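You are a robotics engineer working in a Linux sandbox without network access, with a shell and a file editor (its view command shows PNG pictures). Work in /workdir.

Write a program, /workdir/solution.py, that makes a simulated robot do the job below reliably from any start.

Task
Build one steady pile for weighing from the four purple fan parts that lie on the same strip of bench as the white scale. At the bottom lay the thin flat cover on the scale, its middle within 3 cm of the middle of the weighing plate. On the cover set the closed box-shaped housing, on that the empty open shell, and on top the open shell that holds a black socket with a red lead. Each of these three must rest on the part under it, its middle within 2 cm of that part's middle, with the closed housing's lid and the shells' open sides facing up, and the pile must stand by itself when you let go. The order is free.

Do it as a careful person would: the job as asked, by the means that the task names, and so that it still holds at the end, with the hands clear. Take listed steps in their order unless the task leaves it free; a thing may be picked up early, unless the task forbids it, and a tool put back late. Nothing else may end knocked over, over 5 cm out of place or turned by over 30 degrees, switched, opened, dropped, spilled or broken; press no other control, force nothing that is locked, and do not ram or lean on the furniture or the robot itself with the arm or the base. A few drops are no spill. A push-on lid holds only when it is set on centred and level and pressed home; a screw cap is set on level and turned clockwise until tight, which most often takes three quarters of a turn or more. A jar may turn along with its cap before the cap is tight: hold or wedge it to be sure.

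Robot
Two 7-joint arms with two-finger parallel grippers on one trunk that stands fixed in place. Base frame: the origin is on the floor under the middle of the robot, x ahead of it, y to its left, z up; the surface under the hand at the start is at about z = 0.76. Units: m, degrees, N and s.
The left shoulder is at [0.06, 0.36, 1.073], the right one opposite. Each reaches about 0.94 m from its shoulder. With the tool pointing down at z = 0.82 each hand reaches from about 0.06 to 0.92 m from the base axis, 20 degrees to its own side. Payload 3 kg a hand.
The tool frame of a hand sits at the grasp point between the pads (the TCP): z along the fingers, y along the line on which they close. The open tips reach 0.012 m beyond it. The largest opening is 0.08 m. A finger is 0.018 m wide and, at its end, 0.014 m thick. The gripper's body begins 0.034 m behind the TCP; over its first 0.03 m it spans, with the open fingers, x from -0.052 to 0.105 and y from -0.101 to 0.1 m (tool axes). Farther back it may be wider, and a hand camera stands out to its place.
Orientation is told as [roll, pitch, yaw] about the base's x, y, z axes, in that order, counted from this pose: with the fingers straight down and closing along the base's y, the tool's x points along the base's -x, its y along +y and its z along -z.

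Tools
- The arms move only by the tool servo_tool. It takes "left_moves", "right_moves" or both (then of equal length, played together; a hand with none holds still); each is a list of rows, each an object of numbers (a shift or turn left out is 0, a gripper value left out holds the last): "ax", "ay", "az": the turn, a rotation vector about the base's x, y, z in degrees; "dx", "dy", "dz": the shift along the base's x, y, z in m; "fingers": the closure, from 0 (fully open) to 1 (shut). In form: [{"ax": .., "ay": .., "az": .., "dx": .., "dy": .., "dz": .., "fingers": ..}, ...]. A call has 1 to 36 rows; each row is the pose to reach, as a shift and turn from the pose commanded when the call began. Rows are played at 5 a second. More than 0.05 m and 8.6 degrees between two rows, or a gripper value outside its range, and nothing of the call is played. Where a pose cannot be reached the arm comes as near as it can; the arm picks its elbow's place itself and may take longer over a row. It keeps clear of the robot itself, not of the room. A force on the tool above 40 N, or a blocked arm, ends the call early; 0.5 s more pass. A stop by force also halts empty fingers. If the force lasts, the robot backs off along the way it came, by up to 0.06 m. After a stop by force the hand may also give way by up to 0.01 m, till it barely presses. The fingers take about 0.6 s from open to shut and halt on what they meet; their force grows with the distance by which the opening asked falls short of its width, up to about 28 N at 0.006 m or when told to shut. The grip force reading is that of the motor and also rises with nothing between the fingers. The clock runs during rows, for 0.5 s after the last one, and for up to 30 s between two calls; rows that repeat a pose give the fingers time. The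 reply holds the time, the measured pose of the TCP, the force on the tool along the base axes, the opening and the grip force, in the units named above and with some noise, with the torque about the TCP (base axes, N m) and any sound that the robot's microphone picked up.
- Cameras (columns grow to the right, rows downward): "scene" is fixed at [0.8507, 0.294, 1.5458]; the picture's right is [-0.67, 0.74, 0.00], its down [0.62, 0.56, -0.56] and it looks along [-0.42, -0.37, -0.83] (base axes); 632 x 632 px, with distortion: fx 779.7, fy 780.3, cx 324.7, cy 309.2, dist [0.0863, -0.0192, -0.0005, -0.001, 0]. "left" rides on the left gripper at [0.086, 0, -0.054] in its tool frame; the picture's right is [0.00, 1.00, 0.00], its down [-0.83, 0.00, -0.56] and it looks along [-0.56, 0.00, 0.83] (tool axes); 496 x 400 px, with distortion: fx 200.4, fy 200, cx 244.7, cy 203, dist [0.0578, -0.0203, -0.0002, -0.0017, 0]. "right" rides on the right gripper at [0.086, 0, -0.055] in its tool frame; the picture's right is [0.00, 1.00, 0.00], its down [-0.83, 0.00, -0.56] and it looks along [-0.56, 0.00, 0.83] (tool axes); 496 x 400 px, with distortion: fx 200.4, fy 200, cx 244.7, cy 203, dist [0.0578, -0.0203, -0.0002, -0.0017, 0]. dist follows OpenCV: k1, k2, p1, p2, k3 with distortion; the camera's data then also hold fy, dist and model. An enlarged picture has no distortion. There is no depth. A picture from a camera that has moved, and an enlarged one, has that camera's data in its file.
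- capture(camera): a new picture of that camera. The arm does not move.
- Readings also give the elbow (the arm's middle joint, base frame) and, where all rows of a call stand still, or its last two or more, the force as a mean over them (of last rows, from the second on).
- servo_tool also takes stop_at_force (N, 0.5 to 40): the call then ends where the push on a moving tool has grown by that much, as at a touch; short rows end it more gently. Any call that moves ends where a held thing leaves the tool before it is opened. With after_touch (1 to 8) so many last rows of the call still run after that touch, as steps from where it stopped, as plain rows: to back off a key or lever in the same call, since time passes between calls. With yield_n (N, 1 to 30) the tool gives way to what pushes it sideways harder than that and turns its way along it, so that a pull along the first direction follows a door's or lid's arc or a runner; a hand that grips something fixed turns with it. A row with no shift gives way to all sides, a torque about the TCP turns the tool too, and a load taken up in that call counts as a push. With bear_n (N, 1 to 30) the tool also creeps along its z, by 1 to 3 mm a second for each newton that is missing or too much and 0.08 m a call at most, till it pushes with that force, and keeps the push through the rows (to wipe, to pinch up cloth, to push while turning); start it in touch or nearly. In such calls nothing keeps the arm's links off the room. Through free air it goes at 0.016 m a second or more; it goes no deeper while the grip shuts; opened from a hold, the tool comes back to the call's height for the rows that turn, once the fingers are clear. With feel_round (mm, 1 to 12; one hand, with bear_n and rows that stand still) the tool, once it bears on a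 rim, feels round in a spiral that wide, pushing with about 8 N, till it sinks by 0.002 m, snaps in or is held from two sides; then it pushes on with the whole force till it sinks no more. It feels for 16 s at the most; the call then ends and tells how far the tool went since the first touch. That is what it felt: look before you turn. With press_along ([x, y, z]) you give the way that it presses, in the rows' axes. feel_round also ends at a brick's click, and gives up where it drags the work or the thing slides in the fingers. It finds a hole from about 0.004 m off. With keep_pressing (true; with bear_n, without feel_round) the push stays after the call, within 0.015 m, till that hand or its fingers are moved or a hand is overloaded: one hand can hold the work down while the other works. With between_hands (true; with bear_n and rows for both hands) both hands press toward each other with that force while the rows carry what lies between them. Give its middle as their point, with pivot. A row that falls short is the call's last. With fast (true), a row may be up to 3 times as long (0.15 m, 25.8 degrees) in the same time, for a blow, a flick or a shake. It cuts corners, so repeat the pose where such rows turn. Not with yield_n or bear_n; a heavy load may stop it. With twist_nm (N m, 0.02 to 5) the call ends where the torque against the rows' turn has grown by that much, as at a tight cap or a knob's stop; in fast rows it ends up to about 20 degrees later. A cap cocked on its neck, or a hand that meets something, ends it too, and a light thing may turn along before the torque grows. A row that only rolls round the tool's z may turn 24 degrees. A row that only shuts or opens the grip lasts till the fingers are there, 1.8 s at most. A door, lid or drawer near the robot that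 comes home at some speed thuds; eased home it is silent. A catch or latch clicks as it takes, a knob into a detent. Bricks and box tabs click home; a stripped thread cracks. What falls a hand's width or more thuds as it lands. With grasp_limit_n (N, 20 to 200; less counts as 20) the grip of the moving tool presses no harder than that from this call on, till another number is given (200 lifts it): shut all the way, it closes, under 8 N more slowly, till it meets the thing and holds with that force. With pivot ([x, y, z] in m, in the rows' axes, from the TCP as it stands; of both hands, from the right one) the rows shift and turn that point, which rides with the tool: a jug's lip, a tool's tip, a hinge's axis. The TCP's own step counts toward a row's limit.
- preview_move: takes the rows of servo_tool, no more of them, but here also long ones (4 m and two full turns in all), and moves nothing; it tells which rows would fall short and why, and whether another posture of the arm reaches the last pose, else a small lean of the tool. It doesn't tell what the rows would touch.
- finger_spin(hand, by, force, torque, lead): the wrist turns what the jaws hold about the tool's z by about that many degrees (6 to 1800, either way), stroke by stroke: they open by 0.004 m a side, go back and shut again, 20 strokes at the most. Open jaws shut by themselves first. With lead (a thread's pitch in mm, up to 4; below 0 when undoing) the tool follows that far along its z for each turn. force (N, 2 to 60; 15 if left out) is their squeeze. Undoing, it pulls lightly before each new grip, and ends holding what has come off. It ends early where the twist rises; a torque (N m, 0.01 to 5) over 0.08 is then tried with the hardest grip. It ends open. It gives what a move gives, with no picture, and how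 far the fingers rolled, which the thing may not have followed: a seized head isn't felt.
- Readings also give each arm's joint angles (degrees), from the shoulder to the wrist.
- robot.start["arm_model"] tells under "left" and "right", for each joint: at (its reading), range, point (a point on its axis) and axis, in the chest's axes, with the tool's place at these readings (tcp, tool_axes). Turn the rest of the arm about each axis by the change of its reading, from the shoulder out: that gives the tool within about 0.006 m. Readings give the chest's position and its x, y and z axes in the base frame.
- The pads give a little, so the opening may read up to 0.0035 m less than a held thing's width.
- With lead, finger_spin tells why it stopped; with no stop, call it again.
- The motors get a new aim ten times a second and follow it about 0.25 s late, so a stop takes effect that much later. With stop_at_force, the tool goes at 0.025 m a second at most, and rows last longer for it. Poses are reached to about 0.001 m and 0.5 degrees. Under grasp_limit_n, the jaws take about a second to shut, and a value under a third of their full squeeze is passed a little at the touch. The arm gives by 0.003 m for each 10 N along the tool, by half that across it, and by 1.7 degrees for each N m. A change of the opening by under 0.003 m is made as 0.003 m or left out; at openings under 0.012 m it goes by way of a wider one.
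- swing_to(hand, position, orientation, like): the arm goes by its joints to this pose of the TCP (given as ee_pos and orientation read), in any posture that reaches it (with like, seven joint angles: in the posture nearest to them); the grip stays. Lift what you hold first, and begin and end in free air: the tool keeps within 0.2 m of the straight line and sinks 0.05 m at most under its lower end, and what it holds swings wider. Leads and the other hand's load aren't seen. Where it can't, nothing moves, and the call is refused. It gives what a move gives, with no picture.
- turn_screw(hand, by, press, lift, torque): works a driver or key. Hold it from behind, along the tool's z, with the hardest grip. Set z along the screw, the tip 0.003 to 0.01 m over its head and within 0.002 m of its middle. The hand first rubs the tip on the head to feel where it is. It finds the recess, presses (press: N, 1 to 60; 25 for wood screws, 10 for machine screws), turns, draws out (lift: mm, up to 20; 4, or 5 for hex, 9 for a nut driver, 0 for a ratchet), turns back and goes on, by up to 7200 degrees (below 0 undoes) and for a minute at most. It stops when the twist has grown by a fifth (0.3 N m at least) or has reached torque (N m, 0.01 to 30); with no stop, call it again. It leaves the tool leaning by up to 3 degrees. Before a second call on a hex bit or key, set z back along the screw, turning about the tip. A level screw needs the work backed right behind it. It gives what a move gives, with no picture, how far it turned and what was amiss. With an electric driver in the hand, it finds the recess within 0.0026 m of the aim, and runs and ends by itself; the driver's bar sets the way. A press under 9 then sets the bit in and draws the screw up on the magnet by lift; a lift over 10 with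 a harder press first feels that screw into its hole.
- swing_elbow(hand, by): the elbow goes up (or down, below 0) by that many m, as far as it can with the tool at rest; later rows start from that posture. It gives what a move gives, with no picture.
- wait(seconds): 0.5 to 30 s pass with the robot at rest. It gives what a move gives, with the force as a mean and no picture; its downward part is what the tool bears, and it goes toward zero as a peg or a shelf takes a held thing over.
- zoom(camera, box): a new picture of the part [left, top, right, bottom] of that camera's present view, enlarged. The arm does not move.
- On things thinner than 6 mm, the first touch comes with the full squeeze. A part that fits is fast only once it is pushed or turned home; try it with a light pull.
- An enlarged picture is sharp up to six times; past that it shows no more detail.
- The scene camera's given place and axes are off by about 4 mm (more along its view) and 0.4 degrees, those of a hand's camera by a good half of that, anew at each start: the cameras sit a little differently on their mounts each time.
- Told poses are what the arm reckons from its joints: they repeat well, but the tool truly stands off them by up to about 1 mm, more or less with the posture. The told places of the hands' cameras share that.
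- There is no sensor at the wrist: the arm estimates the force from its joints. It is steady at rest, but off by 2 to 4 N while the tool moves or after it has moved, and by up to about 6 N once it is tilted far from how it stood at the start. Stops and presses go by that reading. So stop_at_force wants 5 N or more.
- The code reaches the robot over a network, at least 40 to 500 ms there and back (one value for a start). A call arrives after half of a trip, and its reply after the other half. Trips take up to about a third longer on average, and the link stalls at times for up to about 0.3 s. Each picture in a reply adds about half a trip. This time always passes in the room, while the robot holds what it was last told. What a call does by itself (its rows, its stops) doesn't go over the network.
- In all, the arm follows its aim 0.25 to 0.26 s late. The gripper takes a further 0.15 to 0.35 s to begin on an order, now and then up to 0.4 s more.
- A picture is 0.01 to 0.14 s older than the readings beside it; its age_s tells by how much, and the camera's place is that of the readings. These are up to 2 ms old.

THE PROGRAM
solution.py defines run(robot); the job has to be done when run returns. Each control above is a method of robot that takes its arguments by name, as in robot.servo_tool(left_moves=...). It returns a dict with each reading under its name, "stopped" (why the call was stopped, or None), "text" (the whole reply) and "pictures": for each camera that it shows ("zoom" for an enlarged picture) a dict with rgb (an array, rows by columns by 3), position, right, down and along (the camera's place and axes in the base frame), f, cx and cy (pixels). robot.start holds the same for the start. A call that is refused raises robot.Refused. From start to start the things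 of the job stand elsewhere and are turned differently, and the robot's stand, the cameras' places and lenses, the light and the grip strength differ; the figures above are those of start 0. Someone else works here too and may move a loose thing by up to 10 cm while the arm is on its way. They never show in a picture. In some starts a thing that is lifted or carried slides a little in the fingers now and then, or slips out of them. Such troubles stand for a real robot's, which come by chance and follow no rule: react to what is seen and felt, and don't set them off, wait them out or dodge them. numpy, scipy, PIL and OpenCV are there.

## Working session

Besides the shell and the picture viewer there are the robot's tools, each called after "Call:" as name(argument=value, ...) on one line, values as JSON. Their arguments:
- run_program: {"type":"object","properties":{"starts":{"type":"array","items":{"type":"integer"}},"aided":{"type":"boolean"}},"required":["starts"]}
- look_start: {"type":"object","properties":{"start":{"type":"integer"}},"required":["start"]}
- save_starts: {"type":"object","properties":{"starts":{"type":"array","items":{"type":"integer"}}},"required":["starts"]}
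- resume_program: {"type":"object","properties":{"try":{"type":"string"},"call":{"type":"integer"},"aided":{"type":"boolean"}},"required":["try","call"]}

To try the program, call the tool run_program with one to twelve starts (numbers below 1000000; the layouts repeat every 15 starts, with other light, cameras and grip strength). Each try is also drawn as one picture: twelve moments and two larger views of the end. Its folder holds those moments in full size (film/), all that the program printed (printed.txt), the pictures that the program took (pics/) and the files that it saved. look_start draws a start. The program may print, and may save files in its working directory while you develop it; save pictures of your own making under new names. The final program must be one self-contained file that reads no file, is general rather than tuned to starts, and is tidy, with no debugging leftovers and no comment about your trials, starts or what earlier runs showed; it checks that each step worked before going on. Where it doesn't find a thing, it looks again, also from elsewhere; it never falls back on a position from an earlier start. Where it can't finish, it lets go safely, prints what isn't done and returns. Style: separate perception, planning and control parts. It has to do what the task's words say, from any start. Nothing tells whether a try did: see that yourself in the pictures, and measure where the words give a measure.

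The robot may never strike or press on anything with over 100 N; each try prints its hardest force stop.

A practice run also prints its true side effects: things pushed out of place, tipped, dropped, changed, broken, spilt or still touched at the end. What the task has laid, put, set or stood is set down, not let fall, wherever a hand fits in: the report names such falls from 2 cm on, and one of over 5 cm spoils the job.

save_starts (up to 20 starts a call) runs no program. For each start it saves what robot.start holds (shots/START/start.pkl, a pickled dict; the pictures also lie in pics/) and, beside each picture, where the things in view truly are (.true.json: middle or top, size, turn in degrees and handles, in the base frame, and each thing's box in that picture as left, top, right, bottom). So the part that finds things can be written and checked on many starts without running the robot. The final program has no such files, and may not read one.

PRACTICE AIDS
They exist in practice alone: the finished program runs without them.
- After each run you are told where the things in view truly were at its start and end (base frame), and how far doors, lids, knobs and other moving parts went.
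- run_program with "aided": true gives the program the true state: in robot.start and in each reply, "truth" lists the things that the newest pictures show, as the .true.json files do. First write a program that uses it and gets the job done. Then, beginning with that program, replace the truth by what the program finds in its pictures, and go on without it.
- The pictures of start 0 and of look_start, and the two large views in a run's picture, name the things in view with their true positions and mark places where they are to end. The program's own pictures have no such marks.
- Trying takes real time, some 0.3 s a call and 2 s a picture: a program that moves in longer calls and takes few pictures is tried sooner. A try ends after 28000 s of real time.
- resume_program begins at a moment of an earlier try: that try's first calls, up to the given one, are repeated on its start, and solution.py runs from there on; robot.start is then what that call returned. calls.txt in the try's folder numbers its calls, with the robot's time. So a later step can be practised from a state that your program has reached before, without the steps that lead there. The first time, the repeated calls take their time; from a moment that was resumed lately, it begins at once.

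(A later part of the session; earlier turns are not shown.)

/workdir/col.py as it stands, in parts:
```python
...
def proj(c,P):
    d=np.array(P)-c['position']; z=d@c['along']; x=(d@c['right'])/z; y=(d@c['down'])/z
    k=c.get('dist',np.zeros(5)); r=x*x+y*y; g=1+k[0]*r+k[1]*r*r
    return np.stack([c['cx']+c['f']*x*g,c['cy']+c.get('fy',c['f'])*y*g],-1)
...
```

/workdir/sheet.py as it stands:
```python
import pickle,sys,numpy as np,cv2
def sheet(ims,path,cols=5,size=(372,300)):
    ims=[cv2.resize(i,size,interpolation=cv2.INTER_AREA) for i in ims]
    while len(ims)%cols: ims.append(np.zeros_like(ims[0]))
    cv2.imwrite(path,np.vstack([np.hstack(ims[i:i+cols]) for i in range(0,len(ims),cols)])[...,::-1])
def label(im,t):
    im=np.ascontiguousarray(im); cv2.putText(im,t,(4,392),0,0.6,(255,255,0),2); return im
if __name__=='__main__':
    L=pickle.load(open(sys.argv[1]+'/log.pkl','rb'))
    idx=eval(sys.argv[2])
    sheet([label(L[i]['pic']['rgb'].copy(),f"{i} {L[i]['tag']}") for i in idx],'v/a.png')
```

View /workdir/v/a.png

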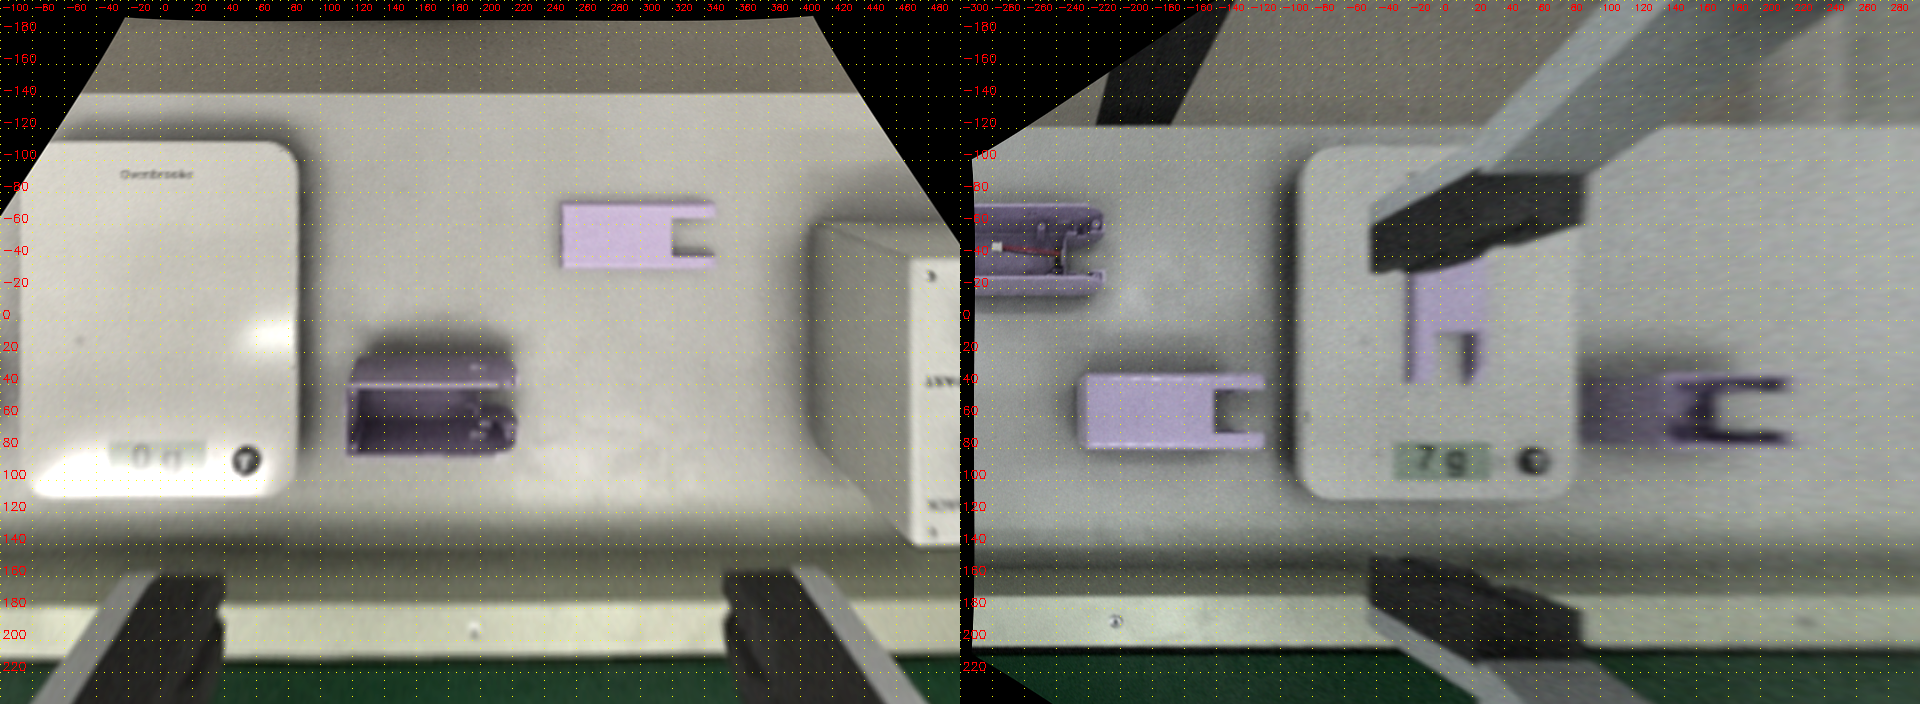

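```bash
cd /workdir; mkdir -p src; cat > src/a_shapes.py <<'EOF'
"""Pile the four purple fan parts on the scale: cover, housing, empty shell, wired shell.

The file has four sections: geometry, perception, planning and control. The robot works in
rounds: it surveys the bench with both hand cameras, plans one step from what it sees, and
carries that step out. A part that was shifted or dropped is thus simply found again.
"""
from dataclasses import dataclass

import cv2
import numpy as np
from scipy import ndimage
from scipy.spatial.transform import Rotation

# ======================================================================================
# Geometry: poses and the shapes of the parts, the scale and the gripper (metres, degrees)
# ======================================================================================

MM = 0.001
UP = np.array([0.0, 0.0, 1.0])
BENCH_Z = 0.76
SCALE_SIZE = np.array([0.22, 0.17, 0.018])      # x points toward the display
PLATE_MIDDLE = np.array([-0.018, 0.0, 0.009])   # from the middle of the scale's body
RAIL_WIDTH, RAIL_HEIGHT = 0.032, 0.027          # the rail between the strip and the belt
STRIP_WIDTH = 0.31
TIP = 0.012                                     # the finger tips reach this far past the TCP
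WIDEST_GAP = 0.08
TOOL_DOWN = np.diag([-1.0, 1.0, -1.0])


def turn(axis, degrees):
    return Rotation.from_rotvec(np.asarray(axis, float) * degrees, degrees=True).as_matrix()


def unit(vector):
    return vector / np.linalg.norm(vector)


def wrap(degrees, period=360.0):
    return (degrees + period / 2) % period - period / 2


@dataclass
class Pose:
    """Axes (as columns) and origin of a thing. A part's x runs toward its prongs, its z
    toward its lid or open side, and its origin is the middle of its bounding box."""
    R: np.ndarray
    t: np.ndarray

    def __matmul__(self, other):
        return Pose(self.R @ other.R, self.R @ other.t + self.t)

    def inverse(self):
        return Pose(self.R.T, -self.R.T @ self.t)

    def world(self, points):
        return np.asarray(points) @ self.R.T + self.t

    def local(self, points):
        return (np.asarray(points) - self.t) @ self.R

    def shifted(self, by):
        return Pose(self.R, self.t + by)

    def at_height(self, z):
        return Pose(self.R, np.array([self.t[0], self.t[1], z]))

    def angle_to(self, other):
        return np.degrees(Rotation.from_matrix(other.R @ self.R.T).magnitude())

    @property
    def yaw(self):
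        return np.degrees(np.arctan2(self.R[1, 0], self.R[0, 0]))

    @property
    def tilt(self):
        return np.degrees(np.arccos(np.clip(self.R[2, 2], -1, 1)))


def level_pose(position, yaw):
    return Pose(turn(UP, yaw), np.array(position, float))


def tool_pose(position, yaw):
    """A hand that points straight down; at yaw 0 its camera is on the robot's side."""
    return Pose(turn(UP, yaw) @ TOOL_DOWN, np.array(position, float))


def corners(low, high):
    return np.array([[x, y, z] for x in (low[0], high[0]) for y in (low[1], high[1])
                     for z in (low[2], high[2])], float)


class Shape:
    """The outside of a part as three convex pieces: its body and its two sides, which run
    out into the prongs. Points are given in mm for y > 0, with z from the foot."""

    def __init__(self, size, body, side):
        self.size = np.array(size) * MM
        self.height = self.size[2]
        mirror, foot = np.array([1, -1, 1]), np.array([0, 0, size[2] / 2])
        body, side = (np.array(body) - foot) * MM, (np.array(side) - foot) * MM
        self.pieces = [np.vstack([body, body * mirror]), side, side * mirror]
        self.points = np.vstack(self.pieces)


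def rounded_prong(y, radius, inset=0.0):
    """The half circle in which a shell's side ends."""
    angles = np.radians(np.linspace(-90, 90, 7))
    return [(39 + (radius - inset) * np.cos(a), y, radius + (radius - inset) * np.sin(a))
            for a in angles]


def lid_points(z):
    body = [(-52, 22, z), (-52, 21, z + 3), (-50, 18, z + 6), (19, 18, z + 6), (19, 22, z)]
    side = [(x, y, z + h) for x in (-50, 41) for y, h in ((22, 0), (21.3, 3), (18, 6), (13, 6))]
    return body, side + [(50, y, z + h) for y, h in ((22, 0), (21, 2.5), (13, 3.5), (13, 0))]


SHELL_BODY = [(-52.5, 19, 27), (-52.5, 19, 2.5), (-50, 19, 0), (-51, 21.3, 27), (-51, 21.3, 2),
              (15, 20, 27), (29, 12, 11), (29, 12, 0)]
SHELL_SIDE = ([(-49.5, 22, 27), (-49.5, 22, 2.5), (-49.5, 19.5, 0), (-49.5, 20, 27),
               (39, 20, 27), (39, 19.5, 0), (39, 11.3, 0), (20, 11.3, 18), (50.5, 11.3, 19),
               (52.5, 11.3, 13.5), (50.5, 11.3, 6.8), (45.8, 11.3, 1.8)]
              + rounded_prong(22, 13.5, 0.5))
SHELL = Shape((105, 44, 27), SHELL_BODY, SHELL_SIDE)
COVER = Shape((102, 44, 6), *(np.add(points, (1, 0, 0)) for points in lid_points(0)))
HOUSING = Shape((105, 44, 33), SHELL_BODY + lid_points(27)[0], SHELL_SIDE + lid_points(27)[1])

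ORDER = ("cover", "housing", "empty shell", "wired shell")
SHAPES = dict(zip(ORDER, (COVER, HOUSING, SHELL, SHELL)))


def foot_z(shape, pose):
    return pose.world(shape.points)[:, 2].min()


def top_z(shape, pose):
    return pose.world(shape.points)[:, 2].max()


def gripper_outline(gap):
    """Convex pieces, in the tool's axes, that hide things from the hand's own camera."""
    half = gap / 2
    pad = corners((-0.010, half - MM, -0.009), (0.010, half + 0.015, TIP + MM))
    link = np.vstack([corners((-0.010, half + 0.003, -0.009), (0.010, half + 0.016, 0.003)),
                      corners((-0.014, half + 0.016, -0.036), (0.014, half + 0.042, -0.03))])
    body = corners((-0.035, -0.1, -0.05), (0.03, 0.1, -0.036))
    mirror = np.array([1, -1, 1])
    return [pad, link, pad * mirror, link * mirror, body]

EOF
cat > src/b_vision.py <<'EOF'

# ======================================================================================
# Perception: colour evidence, silhouette fits, the scale and the rail
# ======================================================================================

PURPLE = np.array([0.075, 0.18])    # log(R/G), log(B/G) of the parts against the grey bench
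MOUNT_ERROR = 0.0025                # how far a hand camera may sit from its told place


def chroma(rgb):
    return np.log((rgb[..., [0, 2]] + 3.0) / (rgb[..., [1]] + 3.0))


def white_point(picture):
    """The camera's colour cast: the commonest tint of the bright pixels of a wide view."""
    rgb = cv2.blur(picture["rgb"].astype(np.float32), (3, 3))
    green = rgb[..., 1]
    bright = (green > np.percentile(green, 55)) & (rgb.max(axis=2) < 245)
    return np.median(chroma(rgb[bright]), axis=0)


class View:
    """One picture without distortion. Its evidence is +1 where a pixel is purple, -1 where
    it is not, and 0 where glare or the gripper leaves that open."""

    def __init__(self, picture, hand, white, hiding):
        self.hand = hand
        self.eye = np.array(picture["position"], float)
        self.axes = np.array([picture["right"], picture["down"], picture["along"]], float)
        self.f = picture["f"]
        self.centre = np.array([picture["cx"], picture["cy"]], float)
        self.offset = np.zeros(3)
        rgb, self.seen = self._undistorted(picture)
        self.seen &= ~self.mask(hiding)
        self.grey = rgb.mean(axis=2)
        self.tint = chroma(cv2.GaussianBlur(rgb, (0, 0), 0.8)) - white.astype(np.float32)
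        self.evidence = self._evidence()

    def _undistorted(self, picture):
        rgb = picture["rgb"].astype(np.float32)
        self.shape = rgb.shape[:2]
        given = np.array([[self.f, 0, self.centre[0]],
                          [0, picture.get("fy", self.f), self.centre[1]], [0, 0, 1]])
        wanted = given.copy()
        wanted[1, 1] = self.f
        dist = np.array(picture.get("dist", np.zeros(5)), float)
        u, v = cv2.initUndistortRectifyMap(given, dist, None, wanted, self.shape[::-1],
                                           cv2.CV_32FC1)
        seen = (u > 1) & (v > 1) & (u < self.shape[1] - 2) & (v < self.shape[0] - 2)
        return cv2.remap(rgb, u, v, cv2.INTER_LINEAR, borderMode=cv2.BORDER_REPLICATE), seen

    def _evidence(self):
        grey = cv2.GaussianBlur(self.grey, (0, 0), 0.8)
        tint = self.tint * (grey / (grey + 8))[..., None]
        along = tint @ (PURPLE / PURPLE.dot(PURPLE))
        across = tint @ (np.array([PURPLE[1], -PURPLE[0]]) / PURPLE.dot(PURPLE))
        purple = along - 1.5 * np.maximum(np.abs(across) - 0.35, 0)
        evidence = np.clip((purple - 0.45) / 0.25, -1, 1)
        usual = np.percentile(grey[self.seen], 80)
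        glare = np.clip((grey - min(1.12 * usual, 215)) / 25, 0, 1)
        dark = np.clip((30 - grey) / 15, 0, 1)
        evidence *= np.where(evidence < 0, 1 - glare, 1) * (1 - 0.8 * dark) * self.seen
        return evidence.astype(np.float32)

    def in_camera(self, points):
        return (np.asarray(points) - self.eye) @ self.axes.T + self.offset

    def project(self, points):
        q = self.in_camera(points)
        return self.centre + self.f * q[..., :2] / np.maximum(q[..., 2:], 0.005)

    def pixel_size(self, point):
        return max(self.in_camera(point)[2], 0.02) / self.f

    def sample(self, image, uv):
        uv = np.asarray(uv, np.float32)
        return cv2.remap(image.astype(np.float32, copy=False), uv[..., 0], uv[..., 1],
                         cv2.INTER_LINEAR, borderMode=cv2.BORDER_CONSTANT)

    def mask(self, pieces):
        """The pixels covered by convex pieces that are given by their corner points."""
        mask = np.zeros(self.shape, np.uint8)
        for points in pieces:
            uv = np.clip(self.project(points), -5000, 5000)
            hull = cv2.convexHull(np.round(uv * 16).astype(np.int32))
            cv2.fillConvexPoly(mask, hull, 1, cv2.LINE_8, 4)
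        return mask.astype(bool)


def pieces_of(parts):
    return [pose.world(piece) for shape, pose in parts for piece in shape.pieces]


def outline(view, parts, count):
    """For each of the first `count` parts, points on the outline of all parts together:
    their places in the room, their pixels and their outward normals in the picture."""
    hulls = []
    for points in pieces_of(parts):
        uv = view.project(points)
        ring = cv2.convexHull(uv.astype(np.float32), returnPoints=False)[:, 0]
        edge = np.roll(uv[ring], -1, axis=0) - uv[ring]
        length = np.linalg.norm(edge, axis=1) + 1e-9
        normal = np.stack([edge[:, 1], -edge[:, 0]], axis=1) / length[:, None]
        hulls.append((points[ring], normal, (normal * uv[ring]).sum(axis=1)))
    result = []
    for index in range(count):
        places, normals = [], []
        for ring, normal, _ in hulls[3 * index:3 * index + 3]:
            closed = np.vstack([ring, ring[:1]])
            run = np.r_[0, np.cumsum(np.linalg.norm(np.diff(closed, axis=0), axis=1))]
            steps = np.arange(MM, run[-1], 2.5 * MM)
            places.append(np.stack([np.interp(steps, run, c) for c in closed.T], axis=1))
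            normals.append(normal[np.searchsorted(run, steps) - 1])
        places, normals = np.vstack(places), np.vstack(normals)
        uv = view.project(places)
        beyond = uv + normals * (MM / view.pixel_size(parts[index][1].t))
        free = view.in_camera(places)[:, 2] > 0.02
        for _, normal, limit in hulls:
            free &= (beyond @ normal.T > limit).any(axis=1)
        result.append((places[free], uv[free], normals[free]))
    return result


def find_edges(view, uv, normals, reach):
    """Along each normal, the distance in pixels to where purple ends, and how clear that is."""
    steps = np.linspace(-reach, reach, 21)
    profile = view.sample(view.evidence, uv[:, None] + steps[None, :, None] * normals[:, None])
    total = np.cumsum(profile, axis=1) - profile / 2
    best = total.max(axis=1)
    clarity = np.clip(np.minimum(best - total[:, 0], best - total[:, -1]) / 2.5, 0, 1)
    odds = np.exp(3 * (total - best[:, None]))
    odds /= odds.sum(axis=1, keepdims=True)
    distance = odds @ steps
    return distance, clarity, odds @ steps ** 2 - distance ** 2


@dataclass
class Guess:
    """A part to be fitted: where it is thought to be, and how surely. The spreads are for
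    shifts (m) along and turns (degrees) about the given axes."""
    shape: Shape
    pose: Pose
    spread: tuple
    axes: np.ndarray = None


RESTING = (0.03, 0.03, 0.001, 0.3, 0.3, 30)
TUMBLED = (0.03, 0.03, 0.02, 30, 30, 30)
IN_PLACE = (0.001, 0.001, 0.0005, 0.3, 0.3, 1)
IN_HAND = (0.015, 0.0005, 0.015, 0.5, 10, 0.5)


def fit(views, guesses, others=(), reach=0.012, adjust_cameras=False):
    """Move the guessed parts until their outline lies on the purple edges in all views."""
    count = len(guesses)
    poses = [guess.pose for guess in guesses]
    hands = sorted({view.hand for view in views}) if adjust_cameras else []
    offsets = np.zeros((len(hands), 3))
    size = 6 * count + offsets.size
    for stage in np.maximum(reach * 0.75 ** np.arange(9), 0.003):
        matrix, pull = np.zeros((size, size)), np.zeros(size)
        parts = [(guess.shape, pose) for guess, pose in zip(guesses, poses)] + list(others)
        for view in views:
            if hands:
                view.offset = offsets[hands.index(view.hand)]
            for index, (places, uv, normals) in enumerate(outline(view, parts, count)):
                if len(uv) == 0:
                    continue
                pixel = view.pixel_size(poses[index].t)
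                span = max(stage / pixel, 3.0)
                distance, clarity, blur = find_edges(view, uv, normals, span)
                weight = 0.15 * clarity / (0.3 + (0.4 * MM / pixel) ** 2 + blur)
                weight /= 1 + (2.5 * distance / span) ** 2
                slant = -(normals * (uv - view.centre)).sum(axis=1) / view.f
                slope = np.c_[normals, slant] * view.f / view.in_camera(places)[:, 2:]
                rows = np.zeros((len(uv), size))
                shift = slope @ view.axes
                rows[:, 6 * index:6 * index + 6] = np.c_[
                    shift, np.cross(places - poses[index].t, shift)]
                if hands:
                    first = 6 * count + 3 * hands.index(view.hand)
                    rows[:, first:first + 3] = slope
                matrix += rows.T @ (rows * weight[:, None])
                pull += rows.T @ (weight * distance)
        for index, (guess, pose) in enumerate(zip(guesses, poses)):
            block = slice(6 * index, 6 * index + 6)
            axes = np.kron(np.eye(2), np.eye(3) if guess.axes is None else guess.axes)
            spread = np.r_[guess.spread[:3], np.radians(guess.spread[3:])]
            prior = axes @ np.diag(spread ** -2.0) @ axes.T
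            back = Rotation.from_matrix(guess.pose.R @ pose.R.T).as_rotvec()
            matrix[block, block] += prior + np.diag([stage ** -2] * 3 + [(20 * stage) ** -2] * 3)
            pull[block] += prior @ np.r_[guess.pose.t - pose.t, back]
        matrix[6 * count:, 6 * count:] += np.eye(offsets.size) / MOUNT_ERROR ** 2
        pull[6 * count:] -= offsets.ravel() / MOUNT_ERROR ** 2
        step = np.linalg.solve(matrix, pull)
        poses = [Pose(Rotation.from_rotvec(move[3:]).as_matrix() @ pose.R, pose.t + move[:3])
                 for pose, move in zip(poses, step[:6 * count].reshape(-1, 6))]
        offsets += step[6 * count:].reshape(-1, 3)
    return poses


def agreement(views, part, others=()):
    """The share of a part's visible outline that lies on a purple edge, and the length of
    that visible outline (m, summed over the views)."""
    hits = visible = 0
    for view in views:
        _, uv, normals = outline(view, [part, *others], 1)[0]
        if len(uv) == 0:
            continue
        margin = max(2 * MM / view.pixel_size(part[1].t), 2.0) * normals
        inner, outer = view.sample(view.evidence, np.stack([uv - margin, uv + margin]))
        good = (inner > 0) & (outer < 0)
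        hits += good.sum()
        visible += (good | (inner < -0.3) | (outer > 0.3)).sum()
    return hits / max(visible, 1), visible * 2.5 * MM

EOF
cat > dev.py <<'EOF'
import pickle,glob,numpy as np,cv2,sys,types
S=types.ModuleType('S'); sys.modules['S']=S
exec(compile(''.join(open(f).read() for f in sorted(glob.glob('src/*.py'))),'all.py','exec'),S.__dict__)
open('all.py','w').write(''.join(open(f).read() for f in sorted(glob.glob('src/*.py'))))
from sheet import sheet,label
np.set_printoptions(precision=1,suppress=True,linewidth=160)
TN={'cover':'fan cover','housing':'closed fan shell','empty shell':'fan shell','wired shell':'wired fan shell'}
def tool(read,h): return S.Pose(S.Rotation.from_euler('xyz',read[h+'_orientation'],degrees=True).as_matrix()@S.TOOL_DOWN,np.array(read[h+'_ee_pos']))
def mkview(e,W):
    h=e['hand']; T=tool(e['read'],h)
    return S.View(e['pic'],h,W[h],[T.world(p) for p in S.gripper_outline(e['read'][h+'_finger_gap'])])
def tpose(e,n):
    t=e['truth'][TN[n]]; c=np.array(t['centre'],float); c[2]=t['foot_top_z'][0]+S.SHAPES[n].height/2
    return S.level_pose(c,t['yaw'])
def draw(v,parts,ev=False,k=1):
    g=np.clip(v.grey*1.2,0,255); im=np.dstack([g,g,g])
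    if ev:
        im*=0.7; im[...,0]+=70*np.maximum(v.evidence,0); im[...,2]+=70*np.maximum(v.evidence,0); im[...,1]+=70*(1-np.abs(v.evidence))
    im=np.clip(im,0,255).astype('u1')
    im=cv2.resize(im,None,fx=k,fy=k)
    if parts:
      for _,uv,_ in S.outline(v,parts,len(parts)):
        for p in uv: cv2.circle(im,tuple(np.round((p+0.5)*k-0.5).astype(int).tolist()),1,(255,255,0),-1)
    return im
def load(run):
    L=pickle.load(open(run+'/log.pkl','rb')); W={e['hand']:S.white_point(e['pic']) for e in L[:2]}
    return L,W
EOF
cat > t1.py <<'EOF'
from dev import *
import time
ims=[]
for run in sorted(glob.glob('runs/007_*')):
    L,W=load(run); print(run,{h:np.round(w*100) for h,w in W.items()})
    for i,e in enumerate(L):
        k,_,n=e['tag'].partition(' ')
        if k not in('hover','straddle','held','hoverzoom'): continue
        n=[a for a,b in TN.items() if b==n][0]
        v=mkview(e,W); P=tpose(e,n); sh=S.SHAPES[n]
        if e['truth'][TN[n]]['tilt']>5: continue
        others=[(S.SHAPES[m],tpose(e,m)) for m in TN if m!=n]
        T=tool(e['read'],e['hand'])
        g=S.Guess(sh,P.shifted([0.003,0.003,0]),S.RESTING) if k!='held' else S.Guess(sh,P.shifted([0,0,0.006]),S.IN_HAND,T.R)
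        t0=time.time(); Q=S.fit([v],[g],others,adjust_cameras=True)[0]
        print(f'  {i} {k:9s}{n:12s}',(Q.t-P.t)*1000,f'{S.wrap(Q.yaw-P.yaw):.1f} {Q.tilt:.1f}',v.offset*1000,np.round(S.agreement([v],(sh,Q),others),2).tolist()) if run[-2:] in('t9','13') else 0
        if run[-2:]=='13': ims.append(label(draw(v,[(sh,Q)]+others,True),f'{i}'))
sheet(ims,'v/a.png',4,(496,400))
EOF
python3 t1.py
```

```text
runs/007_start13 {'left': array([ 5., -9.], dtype=float32), 'right': array([-1., -9.], dtype=float32)}
  2 hover    cover        [ 0.3 -0.7 -0.2] -0.3 0.1 [ 0.  -0.7  1. ] [0.97, 0.5]
  3 straddle cover        [ 0.1 -0.2 -0.7] -0.2 0.3 [ 0.  -2.4  3.4] [0.99, 0.49]
  4 held     cover        [ 0.   1.1 -5.3] 0.1 0.1 [ 0.3 -0.1  0.3] [0.99, 0.37]
  9 hover    housing      [-1.7 -2.4  0.6] -0.1 0.1 [ 0.   2.2 -3.4] [0.99, 0.54]
  10 straddle housing      [-2.  -1.9  0.1] 0.4 0.1 [ 0.1  0.2 -0.3] [0.71, 0.3]
  11 held     housing      [-0.1 -1.4 -0.8] -0.1 4.0 [ 1.7 -0.2  0.2] [0.78, 0.22]
  16 hover    empty shell  [ 0.6  0.6 -0.1] -0.2 0.1 [-0.  -0.4  0.5] [0.92, 0.4]
  17 hoverzoomempty shell  [ 1.1 -1.1 -0.5] -0.2 0.1 [-0.  -1.8  2.7] [0.99, 0.38]
  18 straddle empty shell  [ 1.  -1.6 -0.8] -0.1 0.0 [-0.  -2.8  4.1] [0.99, 0.39]
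  19 held     empty shell  [ 0.  -2.7 -6. ] -0.2 0.9 [ 0.4 -0.1  0.3] [0.96, 0.26]
  24 hover    wired shell  [-2.  -3.2  0.7] -0.2 0.1 [ 0.   2.3 -3.4] [0.85, 0.42]
  25 hoverzoomwired shell  [-2.3 -3.1  0.3] -0.0 0.2 [ 0.   0.9 -1.5] [0.87, 0.41]
  26 straddle wired shell  [-2.3 -2.3  0.1] 0.1 0.2 [ 0.   0.2 -0.3] [0.83, 0.34]
  27 held     wired shell  [-0.1 -1.7  0.2] 0.4 1.3 [ 2.6 -0.1  0.1] [0.99, 0.22]
runs/007_start21 {'left': array([1., 1.], dtype=float32), 'right': array([-1., -1.], dtype=float32)}
runs/007_start26 {'left': array([-5.,  4.], dtype=float32), 'right': array([-2.,  2.], dtype=float32)}
runs/007_start3 {'left': array([-1., -2.], dtype=float32), 'right': array([ 1., -5.], dtype=float32)}
runs/007_start4 {'left': array([  7., -11.], dtype=float32), 'right': array([ 8., -9.], dtype=float32)}
runs/007_start9 {'left': array([ 1., -4.], dtype=float32), 'right': array([-2., -1.], dtype=float32)}
  2 hover    cover        [-0.6 -3.3  0.7] -0.0 0.1 [ 0.   2.6 -3.9] [0.97, 0.5]
  3 straddle cover        [-1.2 -3.5  0.6] 0.1 0.3 [ 0.  2. -3.] [0.99, 0.49]
  4 held     cover        [-0.1 -2.3  3.7] 0.0 0.1 [ 1.6 -0.1  0. ] [0.99, 0.33]
  9 hover    housing      [ 1.6 -2.   0.9] -0.2 0.0 [ 0.   3.2 -4.8] [0.97, 0.56]
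  10 straddle housing      [ 1.8 -2.4  0.3] 0.1 0.1 [ 0.   0.9 -1.4] [0.78, 0.29]
  11 held     housing      [ 0.1 -1.6 -0.1] 0.2 3.3 [-2.1 -0.1  0.1] [0.82, 0.22]
  16 hover    empty shell  [1.3 3.7 0.7] 0.0 0.1 [-0.   2.5 -3.7] [0.98, 0.4]
  17 hoverzoomempty shell  [1.6 3.3 0.6] 0.0 0.0 [-0.  2. -3.] [1.0, 0.35]
  18 straddle empty shell  [1.8 1.7 0.3] 0.4 0.1 [-0.   0.9 -1.4] [1.0, 0.27]
  19 held     empty shell  [0.1 0.9 1.8] -0.0 0.6 [ 1.5 -0.1  0.1] [0.98, 0.22]
  24 hover    wired shell  [ 1.7 -3.   0.8] -0.3 0.1 [-0.   2.6 -4. ] [0.89, 0.44]
  25 hoverzoomwired shell  [ 1.6 -3.3  0.4] -0.0 0.2 [-0.   1.4 -2.3] [0.77, 0.46]
  26 straddle wired shell  [ 2.1 -2.7  0.2] -0.2 0.3 [ 0.   0.5 -0.8] [0.81, 0.34]
  27 held     wired shell  [ 0.  -2.3  0.8] 0.4 1.8 [-1.6 -0.1  0.1] [0.99, 0.23]
```

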